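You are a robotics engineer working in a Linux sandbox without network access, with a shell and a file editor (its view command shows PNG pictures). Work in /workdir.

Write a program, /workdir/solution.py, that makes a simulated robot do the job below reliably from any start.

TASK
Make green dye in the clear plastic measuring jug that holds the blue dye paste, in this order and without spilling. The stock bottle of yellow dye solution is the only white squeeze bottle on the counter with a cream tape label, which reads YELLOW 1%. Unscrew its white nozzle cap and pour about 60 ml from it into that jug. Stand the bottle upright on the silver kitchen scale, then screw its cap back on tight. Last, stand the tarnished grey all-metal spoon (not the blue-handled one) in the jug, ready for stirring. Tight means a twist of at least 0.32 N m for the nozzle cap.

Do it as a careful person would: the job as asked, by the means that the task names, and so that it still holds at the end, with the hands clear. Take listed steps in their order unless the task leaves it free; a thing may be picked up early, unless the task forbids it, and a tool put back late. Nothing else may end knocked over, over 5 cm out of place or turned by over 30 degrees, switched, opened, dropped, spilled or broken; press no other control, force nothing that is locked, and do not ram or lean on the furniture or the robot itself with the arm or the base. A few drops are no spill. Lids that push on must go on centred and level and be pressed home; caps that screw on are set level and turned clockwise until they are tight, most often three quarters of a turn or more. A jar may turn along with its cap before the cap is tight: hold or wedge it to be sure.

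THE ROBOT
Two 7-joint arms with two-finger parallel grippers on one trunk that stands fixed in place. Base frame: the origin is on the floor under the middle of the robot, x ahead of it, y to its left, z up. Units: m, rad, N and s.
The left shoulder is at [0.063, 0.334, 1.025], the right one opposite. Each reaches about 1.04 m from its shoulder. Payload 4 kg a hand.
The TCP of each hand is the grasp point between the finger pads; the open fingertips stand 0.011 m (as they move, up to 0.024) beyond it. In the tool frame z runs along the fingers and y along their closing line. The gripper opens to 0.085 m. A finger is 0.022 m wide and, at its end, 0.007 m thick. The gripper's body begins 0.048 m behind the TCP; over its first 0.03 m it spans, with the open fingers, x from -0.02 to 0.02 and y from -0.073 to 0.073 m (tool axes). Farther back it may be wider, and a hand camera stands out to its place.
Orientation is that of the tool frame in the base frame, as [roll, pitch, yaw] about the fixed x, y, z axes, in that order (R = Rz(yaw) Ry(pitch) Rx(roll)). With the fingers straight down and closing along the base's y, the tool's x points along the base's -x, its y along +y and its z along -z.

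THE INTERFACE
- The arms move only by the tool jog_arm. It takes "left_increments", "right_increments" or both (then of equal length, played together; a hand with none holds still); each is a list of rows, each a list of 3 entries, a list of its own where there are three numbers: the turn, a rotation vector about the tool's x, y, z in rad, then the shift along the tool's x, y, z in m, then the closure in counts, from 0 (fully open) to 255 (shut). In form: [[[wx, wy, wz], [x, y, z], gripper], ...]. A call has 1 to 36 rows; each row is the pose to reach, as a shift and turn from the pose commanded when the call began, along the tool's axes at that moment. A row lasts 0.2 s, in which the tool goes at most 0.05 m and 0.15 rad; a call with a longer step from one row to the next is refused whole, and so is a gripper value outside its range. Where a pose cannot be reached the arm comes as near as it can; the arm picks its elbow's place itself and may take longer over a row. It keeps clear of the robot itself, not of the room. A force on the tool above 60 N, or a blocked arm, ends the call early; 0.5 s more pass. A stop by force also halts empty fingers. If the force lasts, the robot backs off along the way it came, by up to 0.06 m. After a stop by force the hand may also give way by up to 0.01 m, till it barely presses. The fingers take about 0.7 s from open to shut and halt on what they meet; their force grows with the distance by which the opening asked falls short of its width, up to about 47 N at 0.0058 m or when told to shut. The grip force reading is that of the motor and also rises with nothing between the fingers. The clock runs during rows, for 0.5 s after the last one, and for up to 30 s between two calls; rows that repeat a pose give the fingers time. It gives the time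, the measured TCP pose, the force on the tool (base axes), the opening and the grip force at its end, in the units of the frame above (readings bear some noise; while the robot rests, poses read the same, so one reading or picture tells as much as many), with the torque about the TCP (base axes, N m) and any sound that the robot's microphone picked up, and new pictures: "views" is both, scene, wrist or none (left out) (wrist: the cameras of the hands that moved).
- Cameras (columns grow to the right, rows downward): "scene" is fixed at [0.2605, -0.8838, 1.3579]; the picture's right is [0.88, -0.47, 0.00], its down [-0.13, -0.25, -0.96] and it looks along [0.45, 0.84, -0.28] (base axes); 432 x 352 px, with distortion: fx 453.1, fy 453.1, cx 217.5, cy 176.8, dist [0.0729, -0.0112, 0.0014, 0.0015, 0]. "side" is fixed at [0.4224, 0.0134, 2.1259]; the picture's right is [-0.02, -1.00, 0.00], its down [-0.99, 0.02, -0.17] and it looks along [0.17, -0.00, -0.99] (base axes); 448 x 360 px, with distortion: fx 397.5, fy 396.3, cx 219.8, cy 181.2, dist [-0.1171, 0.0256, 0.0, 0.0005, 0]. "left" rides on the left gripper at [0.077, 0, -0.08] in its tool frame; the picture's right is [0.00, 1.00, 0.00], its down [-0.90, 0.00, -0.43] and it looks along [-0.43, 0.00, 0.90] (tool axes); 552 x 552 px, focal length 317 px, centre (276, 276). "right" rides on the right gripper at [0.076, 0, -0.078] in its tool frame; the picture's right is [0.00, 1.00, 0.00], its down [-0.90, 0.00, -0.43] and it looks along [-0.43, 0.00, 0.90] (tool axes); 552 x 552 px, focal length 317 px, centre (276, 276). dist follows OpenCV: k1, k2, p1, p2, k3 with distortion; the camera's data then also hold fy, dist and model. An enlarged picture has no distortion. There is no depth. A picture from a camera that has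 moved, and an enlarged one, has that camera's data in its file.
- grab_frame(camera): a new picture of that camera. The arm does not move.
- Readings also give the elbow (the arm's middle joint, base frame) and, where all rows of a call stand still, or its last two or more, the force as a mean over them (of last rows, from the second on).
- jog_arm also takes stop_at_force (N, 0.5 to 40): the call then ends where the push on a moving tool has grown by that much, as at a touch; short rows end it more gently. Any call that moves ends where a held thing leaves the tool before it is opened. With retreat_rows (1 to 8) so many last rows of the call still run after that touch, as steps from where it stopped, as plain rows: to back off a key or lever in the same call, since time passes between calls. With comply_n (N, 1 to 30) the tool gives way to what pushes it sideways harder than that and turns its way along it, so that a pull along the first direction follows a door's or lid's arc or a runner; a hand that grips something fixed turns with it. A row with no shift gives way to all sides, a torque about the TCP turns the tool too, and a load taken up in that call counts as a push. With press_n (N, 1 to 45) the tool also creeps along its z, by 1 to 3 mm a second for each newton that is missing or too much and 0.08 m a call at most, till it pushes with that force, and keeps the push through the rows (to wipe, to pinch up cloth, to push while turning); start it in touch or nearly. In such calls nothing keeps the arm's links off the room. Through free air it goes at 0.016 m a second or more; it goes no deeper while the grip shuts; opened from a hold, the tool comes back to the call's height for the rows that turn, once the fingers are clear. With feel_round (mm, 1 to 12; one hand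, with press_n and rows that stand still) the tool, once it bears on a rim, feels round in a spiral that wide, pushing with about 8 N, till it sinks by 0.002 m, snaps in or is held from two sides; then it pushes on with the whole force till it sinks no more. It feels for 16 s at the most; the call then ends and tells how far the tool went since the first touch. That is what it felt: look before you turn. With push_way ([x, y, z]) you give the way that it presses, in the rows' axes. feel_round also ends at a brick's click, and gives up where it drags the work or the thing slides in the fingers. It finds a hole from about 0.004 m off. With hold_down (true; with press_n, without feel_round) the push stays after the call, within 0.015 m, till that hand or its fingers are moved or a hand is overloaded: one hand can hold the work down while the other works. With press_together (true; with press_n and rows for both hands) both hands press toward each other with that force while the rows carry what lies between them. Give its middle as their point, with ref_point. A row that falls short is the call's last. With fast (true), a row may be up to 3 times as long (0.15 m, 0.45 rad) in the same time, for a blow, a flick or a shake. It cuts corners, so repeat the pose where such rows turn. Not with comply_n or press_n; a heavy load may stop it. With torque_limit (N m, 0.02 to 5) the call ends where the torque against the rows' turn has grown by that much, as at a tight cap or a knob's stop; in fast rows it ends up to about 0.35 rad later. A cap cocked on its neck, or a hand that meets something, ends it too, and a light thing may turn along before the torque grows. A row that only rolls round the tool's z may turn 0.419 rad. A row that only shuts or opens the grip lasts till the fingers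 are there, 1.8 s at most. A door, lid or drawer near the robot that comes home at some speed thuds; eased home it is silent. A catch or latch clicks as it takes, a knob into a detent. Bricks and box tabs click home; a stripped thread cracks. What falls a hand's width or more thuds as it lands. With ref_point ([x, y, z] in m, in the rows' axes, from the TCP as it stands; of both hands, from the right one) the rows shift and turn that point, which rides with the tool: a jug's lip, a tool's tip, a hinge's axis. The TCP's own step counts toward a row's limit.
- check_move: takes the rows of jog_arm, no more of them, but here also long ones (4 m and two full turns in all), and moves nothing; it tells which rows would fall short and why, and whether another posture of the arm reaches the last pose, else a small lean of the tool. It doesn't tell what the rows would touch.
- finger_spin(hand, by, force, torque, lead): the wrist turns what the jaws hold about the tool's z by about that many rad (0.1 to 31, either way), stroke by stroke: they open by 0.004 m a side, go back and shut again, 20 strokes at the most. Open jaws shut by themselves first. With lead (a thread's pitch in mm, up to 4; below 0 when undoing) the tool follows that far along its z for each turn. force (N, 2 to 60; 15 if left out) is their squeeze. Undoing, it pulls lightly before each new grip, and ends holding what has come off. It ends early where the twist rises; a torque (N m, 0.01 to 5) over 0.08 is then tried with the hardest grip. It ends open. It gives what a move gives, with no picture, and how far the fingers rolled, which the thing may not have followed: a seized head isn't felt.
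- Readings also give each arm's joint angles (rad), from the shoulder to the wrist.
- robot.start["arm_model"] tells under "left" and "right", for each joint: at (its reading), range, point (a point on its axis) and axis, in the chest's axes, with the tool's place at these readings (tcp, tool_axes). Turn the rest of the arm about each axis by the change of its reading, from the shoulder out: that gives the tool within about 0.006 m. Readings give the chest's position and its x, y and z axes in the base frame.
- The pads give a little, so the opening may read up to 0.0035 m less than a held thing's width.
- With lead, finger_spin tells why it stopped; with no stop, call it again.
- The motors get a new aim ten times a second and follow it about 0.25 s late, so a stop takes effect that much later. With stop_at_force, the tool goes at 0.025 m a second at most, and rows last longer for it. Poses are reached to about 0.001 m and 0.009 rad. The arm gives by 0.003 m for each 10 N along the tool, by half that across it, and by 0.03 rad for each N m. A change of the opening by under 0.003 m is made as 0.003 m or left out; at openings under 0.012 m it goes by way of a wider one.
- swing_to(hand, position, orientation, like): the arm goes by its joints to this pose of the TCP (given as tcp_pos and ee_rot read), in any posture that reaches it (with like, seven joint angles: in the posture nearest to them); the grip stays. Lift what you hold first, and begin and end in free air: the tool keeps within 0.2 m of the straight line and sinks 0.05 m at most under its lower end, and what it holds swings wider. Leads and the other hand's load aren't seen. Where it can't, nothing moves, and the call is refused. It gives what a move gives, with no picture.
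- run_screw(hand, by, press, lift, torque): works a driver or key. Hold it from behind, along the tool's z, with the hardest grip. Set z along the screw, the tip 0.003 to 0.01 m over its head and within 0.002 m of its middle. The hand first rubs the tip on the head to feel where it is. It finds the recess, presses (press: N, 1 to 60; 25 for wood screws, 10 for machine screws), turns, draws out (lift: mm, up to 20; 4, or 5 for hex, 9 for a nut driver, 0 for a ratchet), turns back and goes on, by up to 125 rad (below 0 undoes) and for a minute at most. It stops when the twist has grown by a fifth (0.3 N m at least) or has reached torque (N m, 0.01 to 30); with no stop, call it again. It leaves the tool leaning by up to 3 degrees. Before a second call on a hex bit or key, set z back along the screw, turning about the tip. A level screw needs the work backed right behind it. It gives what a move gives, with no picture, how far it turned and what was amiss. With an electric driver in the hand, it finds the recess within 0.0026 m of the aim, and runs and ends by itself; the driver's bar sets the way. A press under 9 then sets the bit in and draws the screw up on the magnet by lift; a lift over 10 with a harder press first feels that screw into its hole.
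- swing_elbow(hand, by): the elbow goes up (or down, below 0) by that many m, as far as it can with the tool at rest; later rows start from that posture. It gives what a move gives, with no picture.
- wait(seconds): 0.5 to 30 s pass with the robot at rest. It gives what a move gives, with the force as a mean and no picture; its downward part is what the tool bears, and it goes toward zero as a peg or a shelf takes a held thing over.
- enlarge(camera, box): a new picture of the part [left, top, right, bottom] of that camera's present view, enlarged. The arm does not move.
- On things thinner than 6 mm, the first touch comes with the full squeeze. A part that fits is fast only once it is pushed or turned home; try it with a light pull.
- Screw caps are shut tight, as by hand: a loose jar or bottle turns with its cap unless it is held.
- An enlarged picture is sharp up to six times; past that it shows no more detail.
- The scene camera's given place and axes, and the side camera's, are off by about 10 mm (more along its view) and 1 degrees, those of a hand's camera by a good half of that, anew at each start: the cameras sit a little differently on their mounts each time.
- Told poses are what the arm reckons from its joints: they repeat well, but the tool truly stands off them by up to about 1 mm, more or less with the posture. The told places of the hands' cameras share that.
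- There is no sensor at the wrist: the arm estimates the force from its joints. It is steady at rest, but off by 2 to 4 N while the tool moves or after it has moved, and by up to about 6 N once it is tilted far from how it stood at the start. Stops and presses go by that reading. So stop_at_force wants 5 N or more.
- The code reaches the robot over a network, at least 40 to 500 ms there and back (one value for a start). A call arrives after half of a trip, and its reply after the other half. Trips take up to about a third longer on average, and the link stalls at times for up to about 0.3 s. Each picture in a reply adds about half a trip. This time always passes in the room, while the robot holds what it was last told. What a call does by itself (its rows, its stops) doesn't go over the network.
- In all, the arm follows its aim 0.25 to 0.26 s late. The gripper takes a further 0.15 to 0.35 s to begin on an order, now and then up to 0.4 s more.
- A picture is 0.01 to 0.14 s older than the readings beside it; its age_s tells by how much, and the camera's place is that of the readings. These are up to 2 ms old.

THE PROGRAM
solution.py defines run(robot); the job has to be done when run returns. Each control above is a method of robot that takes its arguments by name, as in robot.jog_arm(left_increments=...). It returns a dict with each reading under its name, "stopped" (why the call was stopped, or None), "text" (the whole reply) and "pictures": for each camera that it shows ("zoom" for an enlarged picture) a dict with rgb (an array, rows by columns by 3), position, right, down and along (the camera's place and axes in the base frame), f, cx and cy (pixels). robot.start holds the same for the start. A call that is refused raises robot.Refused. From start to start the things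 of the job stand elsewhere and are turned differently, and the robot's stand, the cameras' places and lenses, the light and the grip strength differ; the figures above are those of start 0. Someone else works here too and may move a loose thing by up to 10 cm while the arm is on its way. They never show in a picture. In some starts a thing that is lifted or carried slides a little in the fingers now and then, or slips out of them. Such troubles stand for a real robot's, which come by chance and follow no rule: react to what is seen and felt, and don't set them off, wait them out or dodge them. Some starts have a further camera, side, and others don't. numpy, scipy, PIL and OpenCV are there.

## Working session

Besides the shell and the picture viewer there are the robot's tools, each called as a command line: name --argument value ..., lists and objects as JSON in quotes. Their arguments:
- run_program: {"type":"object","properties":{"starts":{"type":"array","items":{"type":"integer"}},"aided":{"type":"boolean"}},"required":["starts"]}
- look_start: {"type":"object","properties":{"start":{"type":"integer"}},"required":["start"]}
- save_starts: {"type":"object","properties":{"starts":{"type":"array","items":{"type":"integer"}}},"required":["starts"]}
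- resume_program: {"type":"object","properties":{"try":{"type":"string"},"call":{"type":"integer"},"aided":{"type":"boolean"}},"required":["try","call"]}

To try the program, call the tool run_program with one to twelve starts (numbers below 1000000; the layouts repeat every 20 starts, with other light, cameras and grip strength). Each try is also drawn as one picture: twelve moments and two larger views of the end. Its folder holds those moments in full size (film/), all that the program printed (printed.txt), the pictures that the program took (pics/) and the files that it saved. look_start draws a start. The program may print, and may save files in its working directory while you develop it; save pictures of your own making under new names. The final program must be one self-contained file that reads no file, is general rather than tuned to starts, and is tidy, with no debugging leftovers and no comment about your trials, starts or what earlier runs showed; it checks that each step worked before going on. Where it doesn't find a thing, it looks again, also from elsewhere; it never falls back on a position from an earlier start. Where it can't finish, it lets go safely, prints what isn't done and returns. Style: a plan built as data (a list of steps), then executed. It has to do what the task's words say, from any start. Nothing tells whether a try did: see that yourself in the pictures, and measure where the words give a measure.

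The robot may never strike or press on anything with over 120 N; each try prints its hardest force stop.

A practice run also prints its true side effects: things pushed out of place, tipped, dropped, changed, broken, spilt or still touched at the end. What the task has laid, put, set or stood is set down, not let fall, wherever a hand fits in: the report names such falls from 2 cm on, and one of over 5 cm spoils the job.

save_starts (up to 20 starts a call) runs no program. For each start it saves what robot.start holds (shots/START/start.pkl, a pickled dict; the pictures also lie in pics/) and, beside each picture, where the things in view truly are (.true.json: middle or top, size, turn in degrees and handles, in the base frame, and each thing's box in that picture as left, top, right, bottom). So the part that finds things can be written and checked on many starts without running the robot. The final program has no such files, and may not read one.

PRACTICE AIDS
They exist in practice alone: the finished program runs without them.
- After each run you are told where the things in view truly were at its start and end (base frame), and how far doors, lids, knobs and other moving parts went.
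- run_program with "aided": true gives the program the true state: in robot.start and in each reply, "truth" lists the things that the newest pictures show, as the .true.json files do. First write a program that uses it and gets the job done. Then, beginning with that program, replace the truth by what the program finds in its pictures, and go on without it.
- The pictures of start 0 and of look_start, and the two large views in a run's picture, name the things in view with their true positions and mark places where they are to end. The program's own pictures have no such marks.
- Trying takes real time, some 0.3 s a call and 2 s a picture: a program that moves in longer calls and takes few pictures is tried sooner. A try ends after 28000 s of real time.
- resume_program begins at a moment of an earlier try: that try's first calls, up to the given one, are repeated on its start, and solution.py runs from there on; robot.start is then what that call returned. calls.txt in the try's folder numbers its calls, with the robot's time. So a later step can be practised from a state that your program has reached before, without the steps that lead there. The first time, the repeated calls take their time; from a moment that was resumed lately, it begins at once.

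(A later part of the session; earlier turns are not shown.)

```bash
cd /workdir; sed -n 1,520p solution.py
```

```text
"""Make green dye: uncap the yellow stock, pour 60 ml into the jug, recap the bottle on the scale,
and stand the grey spoon in the jug.

The left hand holds, pours and places the bottle and fetches the spoon; the right hand works the cap.
Everything is found by fitting outlines to the edges in the hand cameras' pictures.
"""
import math
from math import radians

import cv2
import numpy as np
from scipy.spatial.transform import Rotation

UP = np.array([0.0, 0.0, 1.0])
COUNTER = 0.90                                  # height of the work top
WORK_AREA = np.array([[0.46, -0.62, COUNTER], [0.98, 0.70, COUNTER]])       # corners of the part that is searched
CAMERA_IN_TOOL = np.array([0.077, 0.0, -0.08])

BOTTLE_RADIUS = 0.0253
NECK_RADIUS, NECK_TOP = 0.0162, 0.1615
LABEL_SPAN = (0.062, 0.090)
GRIP_HEIGHT = 0.086
CAP_RADIUS, CAP_HEIGHT, CAP_SEAT = 0.019, 0.0135, 0.164     # the seat is the height of its top when tight
JUG_RADIUS, JUG_HEIGHT = 0.0552, 0.111
SCALE_HEIGHT = 0.018


class Trouble(Exception):
    """A step cannot be finished."""


class Slipped(Trouble):
    """A thing has left the fingers, or has slid too far in them."""

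    def __init__(self, thing):
        super().__init__(f"the {thing} has slipped")
        self.thing = thing


# ---------------------------------------------------------------- geometry

def pose(position, rotation=np.eye(3)):
    frame = np.eye(4)
    frame[:3, :3], frame[:3, 3] = rotation, position
    return frame


def poses(rows):
    """Frames for rows of a shift and a rotation vector."""
    rows = np.reshape(rows, (-1, 6))
    frames = np.tile(np.eye(4), (len(rows), 1, 1))
    frames[:, :3, 3], frames[:, :3, :3] = rows[:, :3], Rotation.from_rotvec(rows[:, 3:]).as_matrix()
    return frames


def turn(vector):
    return Rotation.from_rotvec(vector).as_matrix()


def turn_between(a, b):
    """Rotation vector, in the base axes, that takes frame a's axes to frame b's."""
    return Rotation.from_matrix(b[:3, :3] @ a[:3, :3].T).as_rotvec()


def roll_pitch_yaw(frame):
    yaw = math.atan2(frame[1, 0], frame[0, 0])
    rest = turn(-UP * yaw) @ frame[:3, :3]
    return [math.atan2(-rest[1, 2], rest[1, 1]), math.atan2(-rest[2, 0], rest[0, 0]), yaw]


def shifted(frame, shift):
    return pose(frame[:3, 3] + shift, frame[:3, :3])


def at_height(frame, height):
    return shifted(frame, UP * (height - frame[2, 3]))


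def backed(frame, distance):
    return shifted(frame, -frame[:3, 2] * distance)


def drawn_in(frame):
    """The frame moved to high over the counter's front edge."""
    x, y, z = frame[:3, 3]
    return pose([min(x, 0.48), y, max(z, COUNTER + 0.28)], frame[:3, :3])


def turned(frame, vector, about):
    return pose(about + turn(vector) @ (frame[:3, 3] - about), turn(vector) @ frame[:3, :3])


def place(frame, point):
    return np.asarray(point) @ frame[:3, :3].T + frame[:3, 3]


def heading(azimuth):
    return np.array([math.cos(azimuth), math.sin(azimuth), 0.0])


def bearing(vector):
    return math.atan2(vector[1], vector[0])


def aim(azimuth, dip, roll=0.0):
    """Tool axes with z at this azimuth and dip, the camera on top before the roll."""
    z = heading(azimuth) * math.cos(dip) - UP * math.sin(dip)
    x = heading(azimuth) * math.sin(dip) + UP * math.cos(dip)
    return np.column_stack([x, np.cross(z, x), z]) @ turn(UP * roll)


def lean(frame):
    return math.acos(min(1.0, frame[2, 2]))


def apart(a, b):
    return float(np.linalg.norm(a[:3, 3] - b[:3, 3]))


def vantage(target, azimuth, dip, distance, roll=0.0):
    """Tool pose whose camera sees the target clear of the fingers (angles in degrees)."""
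    sight = aim(radians(azimuth), radians(dip), radians(roll))
    axes = sight @ turn([0, radians(13), 0])
    return pose(np.asarray(target) - distance * sight[:, 2] - axes @ CAMERA_IN_TOOL, axes)


# ---------------------------------------------------------------- pictures

WHITE = 248     # a pixel above this may be far brighter than it reads


def lookup(image, uv):
    flat = np.asarray(uv, np.float32).reshape(-1, 2)
    padded = np.resize(flat, (-(-len(flat) // 1024), 1024, 2))
    values = cv2.remap(image, padded, None, cv2.INTER_LINEAR)
    return values.reshape(-1, image.shape[2])[:len(flat)].reshape(*np.shape(uv)[:-1], -1)


def edge_field(image, free):
    """Contrast-normalised edges as doubled-angle vectors, with the mask as a third layer."""
    smooth = cv2.GaussianBlur(image, (0, 0), 0.8)
    gx, gy = (cv2.Sobel(smooth, -1, dx, 1 - dx) / 8 for dx in (1, 0))
    energy = (gx * gx + gy * gy).mean(2)
    grain = 3 * float(np.median(energy[free > 0.5])) if free.max() > 0.5 else 0.0
    weight = free / (cv2.GaussianBlur(energy, (0, 0), 3) + grain + 0.5)
    return np.dstack([(gx * gx - gy * gy).mean(2) * weight, 2 * (gx * gy).mean(2) * weight, free])


class Shot:
    """A picture from a hand camera, with the camera's pose."""

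    def __init__(self, picture, hand, mount, hide_fingers=True):
        self.hand = hand
        self.rgb = np.asarray(picture["rgb"], np.float32)
        self.focal = picture["f"]
        self.centre = np.array([picture["cx"], picture["cy"]]) - 0.5
        axes = np.column_stack([picture["right"], picture["down"], picture["along"]])
        self.told = pose(picture["position"], Rotation.from_matrix(axes).as_matrix())
        self.pose = self.told @ mount
        rows, columns = np.indices(self.rgb.shape[:2])
        across, down = (columns - self.centre[0]) / self.focal, (rows - self.centre[1]) / self.focal
        fingers = (down > 0.70) | ((down > 0.12) & (abs(across) > 0.26))
        self.free = np.float32(~fingers if hide_fingers else np.ones_like(fingers))
        self.fields = {}

    def project(self, points):
        local = (points - self.pose[:3, 3]) @ self.pose[:3, :3]
        return local[..., :2] / np.maximum(local[..., 2:], 1e-3) * self.focal + self.centre

    def colours(self, points):
        """Red, green, blue and whether the point is in view."""
        return lookup(np.dstack([self.rgb, self.free]), self.project(points))

    def burnt_out(self):
        """The share of the picture that is plain white from too much light."""
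        return float(np.average(self.rgb.min(2) > WHITE, weights=self.free))

    def edges(self, blur):
        if 0 not in self.fields:
            self.fields[0] = edge_field(self.rgb, self.free)
        if blur not in self.fields:
            self.fields[blur] = cv2.GaussianBlur(self.fields[0], (0, 0), blur)
        return self.fields[blur]


def matched_rays(shots):
    """Rays to features that two pictures share: both pictures' numbers and both rays."""
    found = []
    for shot in shots:
        grey = cv2.cvtColor(np.uint8(shot.rgb), cv2.COLOR_RGB2GRAY)
        sift = cv2.SIFT_create(1500, contrastThreshold=0.02, enable_precise_upscale=True)
        points, looks = sift.detectAndCompute(grey, np.uint8(shot.free))
        if len(points) < 2:
            raise Trouble(f"the {shot.hand} camera shows nothing")
        rays = np.c_[(cv2.KeyPoint_convert(points) - shot.centre) / shot.focal, np.ones(len(points))]
        found.append((rays / np.linalg.norm(rays, axis=1)[:, None], np.sqrt(looks / looks.sum(1)[:, None])))
    pairs = []
    for i, (rays_i, looks_i) in enumerate(found):
        for j, (rays_j, looks_j) in enumerate(found[:i]):
            unlike = 1 - looks_i @ looks_j.T
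            best, rows = np.argsort(unlike, axis=1)[:, :2], np.arange(len(unlike))
            sure = unlike[rows, best[:, 0]] < 0.64 * unlike[rows, best[:, 1]]
            sure &= unlike.argmin(0)[best[:, 0]] == rows
            pairs.append(np.c_[np.tile([i, j], (sure.sum(), 1)), rays_i[sure], rays_j[best[sure, 0]]])
    return np.vstack(pairs)


def ray_misses(cameras, pairs):
    """By what angle each pair of rays misses, and how far from either camera they meet."""
    first, second = cameras[pairs[:, 0].astype(int)], cameras[pairs[:, 1].astype(int)]
    a = np.einsum("nij,nj->ni", first[:, :3, :3], pairs[:, 2:5])
    b = np.einsum("nij,nj->ni", second[:, :3, :3], pairs[:, 5:8])
    base, normal = second[:, :3, 3] - first[:, :3, 3], np.cross(a, b)
    sine = np.linalg.norm(normal, axis=1) + 1e-9
    ranges = np.array([(np.cross(base, ray) * normal).sum(1) / sine ** 2 for ray in (b, a)])
    return (normal * base).sum(1) / sine / np.hypot(*ranges), ranges


def calibrate(shots):
    """How each hand camera truly sits on its mount, from features seen from several poses."""
    told = np.array([shot.told for shot in shots])
    side = np.array([shot.hand == "right" for shot in shots], int)
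    pairs = matched_rays(shots)
    miss, ranges = ray_misses(told, pairs)
    pairs = pairs[(abs(miss) < 0.04) & (ranges.min(0) > 0.15) & (ranges.max(0) < 2)]
    spread = np.r_[np.tile([0.006] * 3 + [0.008] * 3, 2), np.tile([0.0006] * 3 + [0.0015] * 3, len(shots))]

    def cameras(x):
        frames = poses(x * spread)
        return told @ frames[2:] @ frames[side]

    def misses(x):
        return ray_misses(cameras(x), pairs)[0]

    x = np.zeros(len(spread))
    for tolerance in (0.01, 0.005, 0.003, 0.002, 0.0015, 0.0015, 0.0015, 0.0015):
        miss = misses(x)
        slope = np.array([(misses(x + 1e-3 * unit) - miss) / 1e-3 for unit in np.eye(len(x))]).T
        weight = (tolerance / (tolerance ** 2 + miss ** 2)) ** 2
        x -= np.linalg.solve(slope.T @ (slope * weight[:, None]) + np.eye(len(x)), slope.T @ (weight * miss) + x)
    for shot, camera in zip(shots, cameras(x)):
        shot.pose = camera
    return dict(zip(("left", "right"), poses(x * spread))), int((abs(misses(x)) < 0.003).sum())


# ---------------------------------------------------------------- outlines

def lathed(sides=(), rings=()):
    """Outline of a round thing. Sides are (r, z) to (r, z) with a count; rings are r, z, two angles
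    from the line to the eye, and a count. The outline maps eyes to edge points and directions."""
    rows = [[r0 + (r1 - r0) * t, z0 + (z1 - z0) * t, 0, side, r1 - r0, z1 - z0, 0]
            for (r0, z0), (r1, z1), count in sides for t in (np.arange(count) + 0.5) / count for side in (-1, 1)]
    rows += [[r, z, radians(first + (last - first) * t), 0, 0, 0, 1]
             for r, z, first, last, count in rings for t in (np.arange(count) + 0.5) / count]
    r, z, angle, side, outward, upward, around = np.float32(rows).T
    flare = outward / (upward + around)

    def outline(eyes):
        reach = np.hypot(eyes[:, :1], eyes[:, 1:2]) + 1e-6
        grazing = (r + flare * (eyes[:, 2:] - z)) / reach
        at = np.arctan2(eyes[:, 1:2], eyes[:, :1]) + angle + side * np.arccos(np.clip(grazing, -1, 1))
        cos, sin = np.cos(at), np.sin(at)
        ways = np.stack([outward * cos - around * sin, outward * sin + around * cos, upward + 0 * at], -1)
        shows = (side == 0) | (abs(grazing) < 0.8)      # a cone seen from above has no sides
        return np.stack([r * cos, r * sin, z + 0 * at], -1), ways * shows[..., None]
    return outline


def drawn(*loops, step=0.005):
    """Outline made of closed loops of (x, y, z) corners."""
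    points, ways = [], []
    for loop in loops:
        for a, b in zip(loop, np.roll(loop, -1, 0)):
            count = max(1, round(np.linalg.norm(b - a) / step))
            points += [a + (b - a) * (k + 0.5) / count for k in range(count)]
            ways += [b - a] * count
    return lambda eyes: (np.float32([points]), np.float32([ways]))


def moved_by(outline, shift):
    def shifted_outline(eyes):
        points, ways = outline(eyes - np.float32(shift))
        return points + np.float32(shift), ways
    return shifted_outline


def rounded(x, y, z, half_x, half_y, corner):
    return np.array([[x + math.copysign(half_x - corner, math.cos(q + 0.8)) + corner * math.cos(q + a),
                      y + math.copysign(half_y - corner, math.sin(q + 0.8)) + corner * math.sin(q + a), z]
                     for q in np.arange(4) * math.pi / 2 for a in np.linspace(0, math.pi / 2, 4)])


def mirrored(half):
    half = np.array(half) / 1000
    return np.vstack([half, half[::-1] * [1, -1, 1]])


STANDING_BOTTLE = lathed(
    sides=[((BOTTLE_RADIUS, 0.005), (BOTTLE_RADIUS, 0.137), 14), ((CAP_RADIUS, 0.152), (CAP_RADIUS, 0.163), 2),
           ((0.0046, 0.166), (0.0022, 0.184), 3)],
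    rings=[(0.0248, 0.001, -75, 75, 10), (0.0186, CAP_SEAT, -180, 180, 14)])
HELD_BOTTLE = lathed(
    sides=[((BOTTLE_RADIUS, 0.020), (BOTTLE_RADIUS, 0.060), 5), ((BOTTLE_RADIUS, 0.100), (BOTTLE_RADIUS, 0.137), 12),
           ((BOTTLE_RADIUS, 0.1385), (0.0240, 0.1423), 3), ((0.0240, 0.1423), (0.0180, 0.1458), 4),
           ((NECK_RADIUS, 0.151), (NECK_RADIUS, 0.161), 4)],
    rings=[(NECK_RADIUS, NECK_TOP, -75, 75, 10), (NECK_RADIUS, NECK_TOP, 105, 255, 10), (0.0177, 0.1484, -75, 75, 8)])
OPEN_BOTTLE = lathed(
    sides=[((BOTTLE_RADIUS, 0.005), (BOTTLE_RADIUS, 0.137), 14), ((NECK_RADIUS, 0.151), (NECK_RADIUS, 0.161), 2)],
    rings=[(0.0248, 0.001, -75, 75, 10), (0.0155, NECK_TOP, -180, 180, 12)])
OPEN_NECK = lathed(rings=[(0.0145, NECK_TOP, -110, 110, 24), (BOTTLE_RADIUS, 0.139, -180, 180, 36)])
CAP_FROM_SIDE = lathed(
    sides=[((CAP_RADIUS, -0.012), (CAP_RADIUS, -0.0015), 8), ((0.0046, 0.002), (0.0030, 0.013), 5)],
    rings=[(0.0184, -CAP_HEIGHT, -70, 70, 10), (0.0180, 0.0, -70, 70, 10)])
CAP_FROM_ABOVE = lathed(
    rings=[(0.0188, -0.002, -180, 180, 40), (0.0047, 0.0015, -180, 180, 12), (0.0022, 0.021, -180, 180, 12)])
JUG = lathed(rings=[(JUG_RADIUS - 0.0014, JUG_HEIGHT, -180, 180, 30), (JUG_RADIUS + 0.0014, JUG_HEIGHT, -174, 186, 30),
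                    (0.0395, 0.004, -180, 180, 30)])
SPOUT = drawn(np.array([[0.0463, -0.030, JUG_HEIGHT], [0.066, 0, JUG_HEIGHT], [0.0463, 0.030, JUG_HEIGHT],
                        [0.0635, 0, JUG_HEIGHT]]), step=0.004)
SCALE = drawn(rounded(-0.018, 0, SCALE_HEIGHT, 0.1095, 0.084, 0.018),          # plate, about the pan's middle
              rounded(-0.103, 0, SCALE_HEIGHT, 0.012, 0.030, 0.0005)[::4],     # display
              rounded(-0.104, -0.055, SCALE_HEIGHT, 0.0096, 0.0096, 0.0095), step=0.008)
SPOON_SIDE = [(-94, 6, 1), (-83, 9, 2), (-35, 6.2, 6), (12, 4, 8), (26, 4.4, 6), (35, 8, 3), (41, 14.5, 2),
              (50, 18.3, 2), (61, 19.5, 2), (72, 18, 2), (82, 14, 2), (89, 8.5, 2), (93, 2.5, 2)]    # mm
SPOON, SPOON_BOWL = drawn(mirrored(SPOON_SIDE)), drawn(mirrored(SPOON_SIDE[5:]))


def edge_hits(shot, outline, frames, blur):
    """For each frame and outline point: how well an edge lies along it, and whether it is in view."""
    camera = np.float32(np.linalg.inv(frames) @ shot.pose)
    points, ways = outline(camera[:, :3, 3])
    points, ways = (points - camera[:, None, :3, 3]) @ camera[:, :3, :3], ways @ camera[:, :3, :3]
    flat = points[..., :2] / np.maximum(points[..., 2:], 1e-3)
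    tx, ty = np.moveaxis(ways[..., :2] - flat * ways[..., 2:], -1, 0)
    field = lookup(shot.edges(blur), flat * np.float32(shot.focal) + np.float32(shot.centre))
    hits = (field[..., 0] * (ty * ty - tx * tx) - field[..., 1] * 2 * tx * ty) / (tx * tx + ty * ty + 1e-12)
    return hits, field[..., 2]


def support(shots, outline, frames, blur):
    total = seen = 0
    for shot in shots:
        hits, in_view = edge_hits(shot, outline, frames, blur)
        total, seen = total + hits.mean(1), seen + in_view.mean(1)
    return total / (np.maximum(seen, 0.7) + 0.1 * (len(shots) - 1))


def share(shots, outline, frame):
    """The share of the outline that lies on edges."""
    hits, in_view = np.hstack([np.array(edge_hits(shot, outline, frame[None], 1.0))[:, 0] for shot in shots])
    return float((hits > 0.6).sum() / max(in_view.sum(), 0.7 * len(hits) / len(shots)))


def fit(shots, outline, start, spread, blur=3.0, stiffness=0.0):
    """Best frame near the start, and its share. The spread is the doubt in shift and turn along
    the start's axes; the stiffness keeps what the pictures leave open at the start."""
    random = np.random.default_rng(0)
    spread = np.array(spread, float)
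    mean, root = np.zeros(6), np.eye(6)
    count = 100 * np.count_nonzero(spread)
    for width in np.round(np.r_[np.geomspace(blur, 0.8, 7), [0.8] * 5] * 2) / 2:
        tries = (mean + random.standard_normal((count, 6)) @ root.T) * (spread > 0)
        worth = support(shots, outline, start @ poses(tries * spread), width) - stiffness * (tries ** 2).sum(1)
        best = tries[np.argsort(-worth)[:count // 8]]
        root = np.linalg.cholesky((best - mean).T @ (best - mean) / len(best) * 1.3 + 1e-6 * np.eye(6))
        mean = best.mean(0)
    frame = start @ poses(mean * spread)[0]
    return frame, share(shots, outline, frame)


def around(centre, reach):
    """Corners of the part of the work area within this reach, at the centre's height."""
    corners = np.clip([np.subtract(centre, reach), np.add(centre, reach)], *WORK_AREA)
    return np.c_[corners[:, :2], [centre[2]] * 2]


def level_grid(area, step):
    x, y = np.meshgrid(np.arange(*area[:, 0], step), np.arange(*area[:, 1], step))
    return np.dstack([x, y, np.full_like(x, area[0, 2])])


def peaks(worth, reach, count):
    top = worth >= cv2.dilate(np.float32(worth), np.ones((reach, reach)))
    return sorted(zip(*np.nonzero(top)), key=lambda cell: -worth[cell])[:count]


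def round_things(shots, outline, area, count):
    """Likely places of an upright round thing, each with its share of edges."""
    grid = level_grid(area, 0.005)
    worth = np.float32([support(shots, outline, poses(np.c_[rows.reshape(-1, 3), 0 * rows.reshape(-1, 3)]), 2.5)
                        for rows in grid])
    return [fit(shots, outline, pose(grid[cell]), [0.004, 0.004, 0, 0, 0, 0], 2.5) for cell in peaks(worth, 7, count)]


def flat_things(shots, outline, area, count, step=0.002):
    """Likely poses of a flat thing, from the pictures laid onto its plane."""
    (points,), (ways,) = outline(None)
    grid = level_grid(area + [[-0.13, -0.13, points[:, 2].mean()], [0.13, 0.13, 0]], step)
    views = [shot.colours(grid) for shot in shots]
    field = sum(edge_field(view[..., :3], cv2.erode(np.floor(view[..., 3] + 0.01), np.ones((5, 5)))) for view in views)
    field = cv2.GaussianBlur(field[..., :2] / np.maximum(field[..., 2:], 1), (0, 0), 1.2)
    half = int(np.linalg.norm(points, axis=1).max() / step) + 2
    yaws, worth = np.radians(np.arange(0, 360, 4)), []
    for yaw in yaws:
        columns, rows = np.rint(points @ turn(UP * yaw).T / step).astype(int).T[:2] + half
        angle = 2 * (np.arctan2(ways[:, 1], ways[:, 0]) + yaw)
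        kernel = np.zeros((2, 2 * half + 1, 2 * half + 1), np.float32)
        kernel[:, rows, columns] = -np.cos(angle), -np.sin(angle)
        worth.append(sum(cv2.filter2D(field[..., k], -1, kernel[k], borderType=cv2.BORDER_CONSTANT) for k in (0, 1)))
    best = yaws[np.argmax(worth, axis=0)]
    starts = [pose([*grid[cell][:2], COUNTER], turn(UP * best[cell])) for cell in peaks(np.max(worth, 0), 9, count)]
    return [fit(shots, outline, start, [0.003, 0.003, 0, 0, 0, 0.04], 2.0) for start in starts]


# ---------------------------------------------------------------- telling things apart

def blueness(shots, points):
    """How much bluer than red and green these points look at their bluest, as a log ratio."""
    best = -1.0
    for shot in shots:
        seen = shot.colours(points)
        seen = seen[seen[:, 3] > 0.99]
        if len(seen) > len(points) / 2:
            best = max(best, float(np.median(np.log((seen[:, 2] + 8) / (seen[:, :2].mean(1) + 8)))))
    return best


def label_width(shots, bottle):
    """The widest arc of cream tape, in degrees, that any picture shows on this bottle."""
    widest = 0
    for shot in shots:
        angles = bearing(shot.pose[:3, 3] - bottle[:3, 3]) + np.radians(np.arange(-70, 71, 5))
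        ring = bottle[:3, 3] + 0.0245 * np.c_[np.cos(angles), np.sin(angles), 0 * angles]
        yellow, clear = [], True
        for low, high in ((0.030, 0.052), (LABEL_SPAN[0] + 0.003, LABEL_SPAN[1] - 0.003), (0.100, 0.122)):
            seen = shot.colours(ring + np.linspace(low, high, 9)[:, None, None] * UP)
            yellow.append(np.median(np.log((seen[..., :2].mean(-1) + 8) / (seen[..., 2] + 8)), axis=0))
            clear &= seen[..., 3].min(0) > 0.99
        widest = max(widest, 5 * int((clear & (yellow[1] - np.maximum(yellow[0], yellow[2]) > 0.1)).sum()))
    return widest


def is_stock_bottle(shots, frame):
    return label_width(shots, frame) >= 15


def is_paste_jug(shots, frame):
    """Its bottom is far darker than the counter around it."""
    ring = np.array([heading(angle) for angle in np.arange(24) * math.pi / 12])
    for shot in shots:
        inside, outside = (shot.colours(frame[:3, 3] + radius * ring + 0.004 * UP) for radius in (0.022, 0.075))
        counter = np.percentile(outside[:, 1], 75)
        if inside[:, 3].min() > 0.99 and np.median(inside[:, 1]) < (0.7 if counter < WHITE else 0.88) * counter:
            return True
    return False


def is_scale(shots, frame):
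    return abs(bearing(frame[:3, 0])) < math.pi / 2      # its display faces the user


def is_grey_spoon(shots, frame):
    handle = place(frame, np.linspace([-0.085, 0, 0.004], [0, 0, 0.006], 12))
    return share(shots, SPOON_BOWL, frame) > 0.4 and blueness(shots, handle) < 0.3


class Kind:
    """How one thing on the counter is found: its outline, the least share, a test and views of it."""

    def __init__(self, name, outline, search, least, test, height, views, doubt):
        self.name, self.outline, self.search, self.least, self.test = name, outline, search, least, test
        self.height, self.views, self.doubt = height, views, doubt

    def among(self, shots, area, count, least=0.0):
        """The best of the likely places that passes the test, or None."""
        for frame, part in sorted(self.search(shots, self.outline, area, count), key=lambda pair: -pair[1]):
            if part >= max(least, self.least) and self.test(shots, frame):
                return frame
        return None

    def near(self, shot, before, leniency):
        """The thing's refined frame; None if it has gone from there, or if it fits better somewhere nearby."""
        frame, part = fit([shot], self.outline, before, self.doubt, 4.0)
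        frame = at_height(frame, before[2, 3])
        if part < self.least - leniency or apart(frame, before) > 0.015:
            return None
        rival = self.among([shot], around(before[:3, 3], 0.14), 4, part + 0.08)
        return frame if rival is None or apart(rival, frame) < 0.008 else None


# views are hand, azimuth, dip and distance
BOTTLE_VIEWS = [("left", -30, 45, 0.42), ("left", -85, 48, 0.42), ("right", 70, 48, 0.42), ("right", 10, 45, 0.42)]
JUG_VIEWS = [("right", 55, 45, 0.42), ("right", 30, 55, 0.42), ("right", 70, 50, 0.46)]
SCALE_VIEWS = [("right", 30, 55, 0.42), ("right", 5, 60, 0.40), ("right", 50, 55, 0.44)]
SPOON_VIEWS = [("left", 0, 70, 0.40), ("left", -35, 68, 0.40), ("left", 35, 68, 0.40)]
# the doubt in a known place, as for fit; seen level, a thing shows the camera's error in height
SEEN_LEVEL, ROUND, FLAT = [0.003, 0.003, 0.003, 0, 0, 0], [0.003, 0.003, 0, 0, 0, 0], [0.003, 0.003, 0, 0, 0, 0.04]
BOTTLE_KIND = Kind("bottle", STANDING_BOTTLE, round_things, 0.5, is_stock_bottle, 0.06, BOTTLE_VIEWS, SEEN_LEVEL)
OPEN_BOTTLE_KIND = Kind("bottle", OPEN_BOTTLE, round_things, 0.5, is_stock_bottle, 0.06, BOTTLE_VIEWS, SEEN_LEVEL)
JUG_KIND = Kind("jug", JUG, round_things, 0.45, is_paste_jug, 0.05, JUG_VIEWS, ROUND)
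SCALE_KIND = Kind("scale", SCALE, flat_things, 0.55, is_scale, 0.02, SCALE_VIEWS, FLAT)
SPOON_KIND = Kind("spoon", SPOON, flat_things, 0.5, is_grey_spoon, 0.0, SPOON_VIEWS, FLAT)


def spout_turned(shots, jug):
    """The jug's frame with x toward its spout."""
    frames = pose(jug[:3, 3]) @ poses([[0, 0, 0, 0, 0, yaw] for yaw in np.radians(np.arange(0, 360, 3))])
    return frames[np.argmax(support(shots, SPOUT, frames, 1.0))]


def with_marks(shot, bottle):
    """The held bottle's outline, with the clearest edges that this picture shows on its label and its neck."""
    grey = cv2.GaussianBlur(shot.rgb.mean(2), (0, 0), 0.8)
    slopes = np.dstack([cv2.Sobel(grey, -1, dx, 1 - dx) / 8 for dx in (1, 0)])
    angles = bearing(place(np.linalg.inv(bottle), shot.pose[:3, 3])) + np.radians(np.arange(-54, 55, 6))
    marks = []
    for low, high, least, count in ((LABEL_SPAN[0] - 0.004, LABEL_SPAN[1] + 0.004, 8, 30), (0.136, 0.1625, 1.5, 80)):
        angle, z = np.meshgrid(angles, np.arange(low, high, 0.0002))
        radius = np.interp(z, [0.1385, 0.1423, 0.1458, 0.150], [BOTTLE_RADIUS, 0.024, 0.018, NECK_RADIUS])
        points = np.dstack([radius * np.cos(angle), radius * np.sin(angle), z])
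```

```bash
cd /workdir; sed -n 520,1000p solution.py
```

```text
        points = np.dstack([radius * np.cos(angle), radius * np.sin(angle), z])
        slope = lookup(slopes, shot.project(place(bottle, points)))
        steep = abs(slope[..., 1])
        crests = zip(*np.nonzero((steep >= cv2.dilate(steep, np.ones((7, 1)))) & (steep > least)))
        marks += [(points[cell], np.array([-slope[cell][1], slope[cell][0], 0]) @ shot.pose[:3, :3].T @ bottle[:3, :3])
                  for cell in sorted(crests, key=lambda cell: -steep[cell])[:count]]
    marks = np.float32(marks).reshape(-1, 2, 3).swapaxes(0, 1)
    return lambda eyes: [np.hstack([own, np.tile(more, (len(eyes), 1, 1))])
                         for own, more in zip(HELD_BOTTLE(eyes), marks)]


def fit_at(shots, outline, start, point, spread, blur):
    """Like fit, for a thing that turns about this point of it."""
    frame, part = fit(shots, moved_by(outline, -point), start @ pose(point), spread, blur, 0.003)
    return frame @ pose(-point), part


def bottle_on_its_foot(shot, expected):
    """The gripped, standing bottle as the left camera sees it, which may be some mm too high or too low."""
    fits = [fit_at([shot], HELD_BOTTLE, shifted(expected, UP * error), UP * GRIP_HEIGHT,
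                   [0.0015, 0.001, 0.001, 0.008, 0.012, 0], 3.0) for error in np.arange(-4, 5) * 0.002]
    return max(fits, key=lambda pair: pair[1])[0]


def bottle_between_fingers(shot, outline, expected, unslid):
    """The bottle as the left camera sees it, also where it has slid down and swung; None if unclear."""
    grip = UP * GRIP_HEIGHT
    starts = [unslid @ turned(pose(-UP * slide), [0, -min(6 * slide, 0.1), 0], grip)
              for slide in (0, 0.005, 0.010, 0.015, 0.020, 0.027, 0.035)]
    fits = [fit_at([shot], outline, start, grip, [0.002, 0.001, 0.002, 0.008, 0.03, 0.03], 3.0)
            for start in [expected, *starts]]
    seen, part = max(fits, key=lambda pair: pair[1])
    return seen if part > 0.43 else None


def cap_gap(shot, bottle):
    """How far the cap stands above its seat, seen from the side; None if no cap shows."""
    gaps = np.arange(-0.0004, 0.012, 0.0002)
    worth = support([shot], CAP_FROM_SIDE, bottle @ poses([[0, 0, CAP_SEAT + gap, 0, 0, 0] for gap in gaps]), 1.0)
    return float(gaps[np.argmax(worth)]) if worth.max() > 0.3 else None


# ---------------------------------------------------------------- the liquid

INNER_RADIUS, INNER_FLOOR = 0.0245, 0.002
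POUR_LAG = radians(2.4)      # the flow dies away at this much less tilt than the shape alone gives
ML_PER_METRE = math.pi * INNER_RADIUS ** 2 * 1e6


def seen_volume(shot, bottle, least, most):
    """The ml in the upright bottle, from the far edge of the liquid's surface; None if unclear.
    The liquid is opaque, so its edge is the lowest one that is lighter above than below."""
    volumes = np.arange(least - 4, most + 4, 0.5)
    angles = bearing(bottle[:3, 3] - shot.pose[:3, 3]) + np.radians(np.arange(-48, 49, 1.5))
    arc = INNER_RADIUS * np.c_[np.cos(angles), np.sin(angles), 0 * angles]
    seen = shot.colours(place(bottle, (INNER_FLOOR + volumes[:, None] / ML_PER_METRE) * UP)[:, None] + arc)
    light = cv2.GaussianBlur(np.float32(np.log(seen[..., :3].mean(-1) + 8)), (0, 0), sigmaX=1.5, sigmaY=2.0)
    rise = light[8:] - light[:-8]
    rise = np.percentile(np.where(abs(rise) < 0.16, rise, 0), 35, axis=1)       # the label's edges are far harder
    rise -= np.median(rise)
    clear = max(0.015, 0.4 * rise.max())
    tops = [k for k in range(4, len(rise) - 4) if rise[k] >= clear and rise[k] == rise[k - 4:k + 5].max()]
    return float(volumes[tops[0] + 4]) if tops else None


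def tilt_that_keeps(volume):
    """The tilt at which the open bottle holds just this many ml."""
    z = np.linspace(INNER_FLOOR, NECK_TOP, 320)
    radius = np.interp(z, [0.139, 0.146], [INNER_RADIUS, NECK_RADIUS - 0.001])
    tilts = np.radians(np.arange(100, 45, -0.25))
    surface = np.clip(((NECK_TOP - z) / np.tan(tilts)[:, None] - radius[-1]) / radius, -1, 1)
    areas = radius ** 2 * (np.arccos(-surface) + surface * np.sqrt(1 - surface ** 2))
    return float(np.interp(volume, areas.sum(1) * (z[1] - z[0]) * 1e6, tilts))


# ---------------------------------------------------------------- the arms

OPEN, SHUT = 0, 255
WRIST_DOWN = [0, 0.2, 0, 1.6, 0, 0.9, 0]        # postures to start the search for joint angles from
WRIST_UP = [0.8, 0.6, 0, 1.8, -0.5, -0.8, 0.3]
WIDTHS = {"bottle": (0.044, 0.056), "cap": (0.033, 0.042), "spoon": (0.005, 0.022)}


class Arm:
    """One arm: its readings, the pose it was last told, what it holds, and its kinematics."""

    def __init__(self, robot, hand, both):
        self.robot, self.hand, self.both = robot, hand, both
        self.mount, self.grip = np.eye(4), OPEN
        self.load, self.held = None, None       # the name of what it holds, and its frame in the tool's
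        self.sight_error = 0.0                  # how much too high the camera sees that thing
        self.dazzled = False                    # whether the camera is so overexposed that only dark things show
        self.read(robot.start)
        self.aimed = self.at
        model = robot.start["arm_model"][hand]
        chest = pose(robot.start["chest position"], np.transpose(robot.start["chest axes"]))
        self.zero, self.limits = np.array(model["at"]), np.transpose(model["range"])
        self.points, self.axes = place(chest, model["point"]), np.array(model["axis"]) @ chest[:3, :3].T
        self.tool = chest @ pose(model["tcp"], Rotation.from_matrix(np.transpose(model["tool_axes"])).as_matrix())
        self.shoulder = self.points[1]

    def read(self, reply):
        def value(name):
            return np.array(reply[f"{self.hand}_{name}"])
        if f"{self.hand}_tcp_pos" in reply:
            self.at = pose(value("tcp_pos"), Rotation.from_euler("xyz", value("ee_rot")).as_matrix())
            self.width, self.squeeze, self.torque = value("grip_width"), value("finger_force"), value("ft_torque")
            self.joints = value("joint angles")

    def call(self, control, goal=None, **arguments):
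        """Calls the robot, takes in both arms' readings, and notices a thing that has slipped."""
        reply = getattr(self.robot, control)(**arguments)
        if goal is not None:
            self.aimed = goal
        for arm in self.both:
            arm.read(reply)
            if reply.get("stopped"):
                arm.aimed = arm.at
        for arm in self.both:
            if arm.load and not arm.grips(*WIDTHS[arm.load]):
                raise arm.slip()
        return reply

    def grips(self, least, most):
        return least < self.width < most and self.squeeze > 15

    def slip(self):
        thing, self.load = self.load, None
        return Slipped(thing)

    def chain(self, joints):
        """The tool's pose at these joint angles, and a point and the direction of each joint's axis."""
        moved, lines = np.eye(4), []
        for point, axis, change in zip(self.points, self.axes, joints - self.zero):
            lines.append((place(moved, point), moved[:3, :3] @ axis))
            spin = cv2.Rodrigues(axis * change)[0]
            moved = moved @ pose(point - spin @ point, spin)
        return moved @ self.tool, *np.transpose(lines, (1, 0, 2))

    def posture(self, frame, seed):
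        """Joint angles that reach the frame with some room to spare, or None."""
        low, high = self.limits + [[0.05, 0.05, 0.05, 0.25, 0.05, 0.05, 0.05], [-0.05] * 7]
        joints = np.clip(np.array(seed, float), low, high)
        for _ in range(80):
            tool, points, axes = self.chain(joints)
            error = np.r_[frame[:3, 3] - tool[:3, 3], 0.3 * turn_between(tool, frame)]
            if np.linalg.norm(error) < 2e-4:
                return joints
            slope = np.c_[np.cross(axes, tool[:3, 3] - points), 0.3 * axes].T
            for _ in range(2):
                change = slope.T @ np.linalg.solve(slope @ slope.T + 1e-4 * np.eye(6), error)
                slope[:, ((joints <= low) & (change < 0)) | ((joints >= high) & (change > 0))] = 0
            joints = np.clip(joints + change * min(1, 0.3 / (abs(change).max() + 1e-9)), low, high)
        return None

    def play(self, frames, **limit):
        """Goes through the frames, a row each. Tells whether the given force or torque limit ended it."""
        for first in range(0, len(frames), 36):
            part = frames[first:first + 36]
            steps = [np.linalg.inv(self.aimed) @ frame for frame in part]
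            rows = [[Rotation.from_matrix(step[:3, :3]).as_rotvec().tolist(), step[:3, 3].tolist(), self.grip]
                    for step in steps]
            reply = self.call("jog_arm", part[-1], **{f"{self.hand}_increments": rows}, views="none", **limit)
            if reply["stopped"] and limit:
                return True
            if reply["stopped"]:
                raise self.slip() if self.load else Trouble(reply["stopped"])
        return False

    def go(self, *goals, step=0.035, spin=0.13, **limit):
        """Goes to each goal in a straight line."""
        frames, start = [], self.aimed
        for goal in goals:
            shift, rotation = goal[:3, 3] - start[:3, 3], turn_between(start, goal)
            count = max(1, math.ceil(np.linalg.norm(shift) / step), math.ceil(np.linalg.norm(rotation) / spin))
            frames += [pose(start[:3, 3] + shift * k / count, turn(rotation * k / count) @ start[:3, :3])
                       for k in range(1, count + 1)]
            start = goal
        return self.play(frames, **limit)

    def travel(self, *goals, **pace):
        """Goes through free air, and makes sure of arriving."""
        for _ in range(3):
            self.go(*goals, **pace)
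            if apart(self.at, goals[-1]) < 0.003 and np.linalg.norm(turn_between(self.at, goals[-1])) < 0.02:
                return
            self.aimed, goals = self.at, goals[-1:]
        raise Trouble(f"the {self.hand} hand cannot reach {goals[-1][:3, 3].round(2)}")

    def swing(self, frame, seed=WRIST_DOWN, splits=2):
        """Goes by the joints, in the posture nearest to the seed, in halves if need be. Tells whether it got there."""
        joints = self.posture(frame, seed)
        if joints is None:
            return False
        try:
            return not self.call("swing_to", frame, hand=self.hand, position=frame[:3, 3].tolist(),
                                 orientation=roll_pitch_yaw(frame), like=joints.tolist())["stopped"]
        except self.robot.Refused:
            between = (self.joints + joints) / 2
            halfway = pose((self.at[:3, 3] + frame[:3, 3]) / 2 + UP * 0.04, self.chain(between)[0][:3, :3])
            return splits > 0 and self.swing(halfway, between, splits - 1) and self.swing(frame, joints, splits - 1)

    def reach(self, frame, seed=WRIST_DOWN):
        """Goes to a far pose in free air, by the joints if it can."""
        if not self.swing(frame, seed):
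            self.travel(frame)

    def grasp(self, thing, held):
        self.grip, self.load, self.held = SHUT, thing, held
        self.play([self.aimed])

    def release(self, grip):
        self.grip, self.load = grip, None
        self.play([self.aimed])

    def thing(self):
        """The frame of what it holds."""
        return self.at @ self.held

    def carrying(self, frame):
        """The tool's pose that puts what it holds at this frame."""
        return frame @ np.linalg.inv(self.held)

    def rest(self, seconds):
        self.call("wait", seconds=seconds)

    def look(self, hide_fingers=True):
        picture = self.call("grab_frame", camera=self.hand)["pictures"][self.hand]
        return Shot(picture, self.hand, self.mount, hide_fingers)


class Job:
    """The two arms and what is known of the things."""

    def __init__(self, robot):
        arms = []
        arms += [Arm(robot, hand, arms) for hand in ("left", "right")]
        self.left, self.right = arms
        self.arms = {"left": self.left, "right": self.right}
        self.places = {}                # each thing's frame where it last stood or lay
        self.uncapped_at = None         # where the bottle stood when its cap came off
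        self.bottle_in_view = None      # the gripped, standing bottle in the left camera's frame
        self.bottle_outline = HELD_BOTTLE
        self.screwed = THREAD           # how far the cap is turned onto the neck
        self.full = None                # the ml in the bottle before pouring
        self.poured = 0.0

    def search(self, kind, centre, reach=0.16):
        """Looks for a thing from one place after another."""
        shots = []
        for hand, *view in kind.views:
            if self.arms[hand].swing(vantage(centre + UP * kind.height, *view)):
                shots.append(self.arms[hand].look())
                if self.found(kind, shots, around(centre, reach), 8):
                    return
        raise Trouble(f"the {kind.name} was not found")

    def found(self, kind, shots, area, count):
        frame = kind.among(shots, area, count)
        if frame is not None:
            self.places[kind.name] = spout_turned(shots, frame) if kind is JUG_KIND else frame
        return frame is not None

    def still_there(self, kind, shot, leniency=0.0):
        """Refines a thing's place from a new picture. False if it has gone."""
        frame = kind.near(shot, self.places[kind.name], leniency)
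        if frame is not None:
            self.places[kind.name] = frame
        return frame is not None

    def watch(self, kind):
        """Brings the right camera to bear on the jug or the scale."""
        self.right.reach(vantage(self.places[kind.name][:3, 3] + UP * kind.height, *kind.views[0][1:]))

    def moved(self, kind):
        """Looks at the watched thing again; if it has been moved, finds it, watches it there and says so."""
        shot, before = self.right.look(), self.places[kind.name]
        if self.right.dazzled and kind.test([shot], before):
            return False
        if not self.still_there(kind, shot):
            if not self.found(kind, [shot], around(before[:3, 3], 0.14), 4):
                self.search(kind, before[:3, 3])
            self.watch(kind)
        return apart(before, self.places[kind.name]) > 0.004


# ---------------------------------------------------------------- survey

SURVEY = [    # hand, target, azimuth, dip, distance, roll
    ("right", (0.68, -0.22, 0.94), 72, 52, 0.43, 0),
    ("right", (0.68, -0.22, 0.94), 40, 52, 0.45, -45),
    ("left", (0.68, -0.08, 0.94), -15, 45, 0.48, 0),
    ("left", (0.68, -0.08, 0.94), -35, 72, 0.38, 0),
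    ("left", (0.68, -0.10, 0.94), -85, 50, 0.45, 0),
    ("left", (0.68, -0.08, 0.94), -55, 52, 0.45, 45),
    ("left", (0.62, 0.40, 0.90), -25, 68, 0.40, 0),
    ("right", (0.68, -0.22, 0.94), -35, 65, 0.40, 0),
    ("right", (0.68, -0.22, 0.94), 0, 45, 0.48, 0),
    ("right", (0.68, -0.26, 0.94), 25, 70, 0.38, 0),
]
# where the cameras are aimed first, for a thing that the survey has missed
ZONES = {BOTTLE_KIND: (0.70, -0.16), JUG_KIND: (0.62, -0.02), SCALE_KIND: (0.70, -0.35), SPOON_KIND: (0.62, 0.40)}


def survey(job):
    shots = [job.arms[hand].look() for hand, *view in SURVEY if job.arms[hand].swing(vantage(*view))]
    mounts, agreeing = calibrate(shots)
    if agreeing < 60:
        raise Trouble("the hand cameras could not be calibrated")
    for hand, arm in job.arms.items():
        arm.mount = mounts[hand]
        arm.dazzled = np.mean([shot.burnt_out() for shot in shots if shot.hand == hand]) > 0.3
    shots = [shot for shot in shots if not job.arms[shot.hand].dazzled] or shots
    for kind, centre in ZONES.items():
        if not job.found(kind, shots, WORK_AREA, 16 if kind is BOTTLE_KIND else 6):
            job.search(kind, np.r_[centre, COUNTER], 0.35)


# ---------------------------------------------------------------- the bottle in the left hand

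BOTTLE_IN_HAND = pose([-GRIP_HEIGHT, 0, 0.003], [[0, 0, 1], [0, -1, 0], [1, 0, 0]])     # its x runs along the fingers
CARRY_HEIGHT = COUNTER + 0.15       # of the bottle's foot, well over the jug's rim


def upright(foot, azimuth):
    return pose(foot, turn(UP * azimuth))


def around_bottle(foot, azimuth, back=0.0):
    return upright(foot - heading(azimuth) * back, azimuth) @ np.linalg.inv(BOTTLE_IN_HAND)


def jug_outline(jug):
    """Points round the jug's rim, spout and handle."""
    rim = [heading(angle) * (JUG_RADIUS + 0.002) for angle in np.arange(36) * math.pi / 18]
    return place(jug, rim + [[0.067, 0, 0], [-0.075, 0, 0], [-0.092, 0.01, 0], [-0.092, -0.01, 0]])


def free_azimuth(job, foot, liked):
    """The way from which the level left hand can get round a bottle here with most room."""
    jug = jug_outline(job.places["jug"])
    scale = place(job.places["scale"], SCALE(None)[0][0]) if foot[2] < COUNTER + 0.01 else np.zeros((1, 3))

    def room(azimuth, points, behind, half_width):
        back, side = -(points - foot) @ heading(azimuth), abs((points - foot) @ heading(azimuth + math.pi / 2))
        beside = (back > behind[0]) & (back < behind[-1])
        return np.min(side - np.interp(back, behind, half_width), where=beside, initial=0.03)

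    def merit(azimuth):
        hand = room(azimuth, jug, [-0.04, -0.02, 0.01, 0.045, 0.22, 0.45], [0.035, 0.054, 0.057, 0.074, 0.074, 0.055])
        return min(hand, 0.015 + room(azimuth, scale, [0.08, 0.27], [0.02, 0.02])) - 0.015 * abs(azimuth - liked)

    for azimuth in sorted(np.radians(np.arange(-75, 46, 2.5)), key=merit, reverse=True):
        high = np.r_[foot[:2], CARRY_HEIGHT]
        ends = around_bottle(foot, azimuth), around_bottle(high, azimuth), around_bottle(high, azimuth, 0.10)
        if merit(azimuth) > -0.015 and all(job.left.posture(end, WRIST_UP) is not None for end in ends):
            return azimuth
    raise Trouble("the left hand has no room round the bottle")


def note_held_bottle(job, seen):
    left, grip = job.left, pose(UP * GRIP_HEIGHT)
    change = np.linalg.inv(left.at @ BOTTLE_IN_HAND @ grip) @ seen @ grip
    swung = turn_between(np.eye(4), change) * [0, 1, 0]      # the flat pads let it swing one way only
    left.held = BOTTLE_IN_HAND @ grip @ pose(change[:3, 3], turn(swung)) @ np.linalg.inv(grip)


def look_at_bottle(job):
    """A picture of the bottle between the left fingers, with the camera's error in height taken out."""
    left = job.left
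    shot = left.look(hide_fingers=False)
    shot.pose = shifted(shot.pose, -left.sight_error * left.at[:3, 0])
    return shot


def study_bottle(job):
    """Looks at the gripped bottle while it stands, to learn its marks and the camera's error in height."""
    shot, height = look_at_bottle(job), job.places["bottle"][2, 3]
    seen = bottle_on_its_foot(shot, at_height(job.left.thing(), height))
    job.bottle_in_view, job.bottle_outline = np.linalg.inv(shot.pose) @ seen, with_marks(shot, seen)
    job.left.sight_error += seen[2, 3] - height
    note_held_bottle(job, at_height(seen, height))


def see_held_bottle(job):
    """Measures how the lifted bottle sits in the left hand. Gives the picture and the bottle as seen in it."""
    left = job.left
    for _ in range(2):
        shot = look_at_bottle(job)
        seen = bottle_between_fingers(shot, job.bottle_outline, left.thing(), left.at @ BOTTLE_IN_HAND)
        if seen is not None:
            note_held_bottle(job, seen)
            if slide(job) < 0.02:
                return shot, seen
    raise left.slip()


def slide(job):
    """How far the bottle has slid down in the fingers."""
    return np.linalg.inv(job.left.held)[2, 3] - GRIP_HEIGHT


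def close_on_bottle(job, azimuth):
    left, foot = job.left, job.places["bottle"][:3, 3]
    job.places["bottle"] = upright(foot, azimuth)
    left.go(around_bottle(foot, azimuth), step=0.012)
    left.grasp("bottle", BOTTLE_IN_HAND)
    study_bottle(job)


def withdraw_left(job, distance):
    """Takes the open hand back from the bottle and up, the way it came."""
    back = backed(job.left.aimed, distance)
    job.left.go(back, at_height(back, max(back[2, 3], CARRY_HEIGHT + GRIP_HEIGHT + 0.02)), step=0.025)
    job.left.aimed = job.left.at


def take_bottle(job):
    left, kind = job.left, BOTTLE_KIND if job.screwed > 0 else OPEN_BOTTLE_KIND
    for attempt in range(4):
        foot = job.places["bottle"][:3, 3]
        azimuth = free_azimuth(job, foot, radians(-10))
        job.watch(SCALE_KIND)
        left.reach(around_bottle(np.r_[foot[:2], CARRY_HEIGHT], azimuth, 0.10), WRIST_UP)
        for back in (0.10, 0.05):
            left.travel(around_bottle(job.places["bottle"][:3, 3], azimuth, back), step=0.015 + back / 6)
            if not job.still_there(kind, left.look(), 0.07 * attempt):
                break
        else:
            close_on_bottle(job, azimuth)
            return
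        withdraw_left(job, 0.10 - back)
        job.search(kind, foot)
    raise Trouble("the bottle could not be gripped")


def carry_bottle(job, goal):
    """Lifts the bottle and takes it across till it hangs over the goal, checking the hold after each leg."""
    left = job.left
    for stage in (upright(left.thing()[:3, 3], bearing(left.thing()[:3, 0])), goal):
        left.travel(left.carrying(at_height(stage, CARRY_HEIGHT)), step=0.02, spin=0.08)
        see_held_bottle(job)


def put_bottle_back(job):
    """Stands the bottle where it last stood, by touch, however it hangs in the fingers, and lets go."""
    left = job.left
    home = job.places["bottle"] @ np.linalg.inv(BOTTLE_IN_HAND)
    left.load = None
    if left.grips(0.025, 0.056) and apart(left.at, home) > 0.008:
        if apart(at_height(left.at, 0), at_height(home, 0)) > 0.015:
            high = at_height(left.aimed, COUNTER + 0.32)
            left.go(high, pose(high[:3, 3], home[:3, :3]), step=0.02, spin=0.08)
            job.watch(SCALE_KIND)
            left.travel(at_height(home, CARRY_HEIGHT + GRIP_HEIGHT), step=0.02)
        left.go(home, step=0.005, stop_at_force=10)
    left.release(OPEN)
    withdraw_left(job, 0.09)


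# ---------------------------------------------------------------- the cap in the right hand

CAP_DIP = radians(60)
CAP_IN_HAND = 0.0123        # the cap's top lies this far beyond the TCP
CAP_RELEASE = 90
LEAD = 0.0039               # rise of the cap in a turn
THREAD = radians(450)       # its turn from loose to tight
TIGHT = 0.6                 # N m, well over the 0.32 asked, as the arm only estimates it


def around_cap(top, azimuth):
    axes = aim(azimuth, CAP_DIP)
    return pose(top - CAP_IN_HAND * axes[:, 2], axes)


def stroke_span(job):
    """Azimuths between which the right hand can swing round the held bottle's cap, or None."""
    top = place(job.left.thing(), UP * CAP_SEAT)
    middle = bearing(top - job.right.shoulder)
    for half in np.radians([48, 40, 30]):
        span = (middle - half, middle + half)
```

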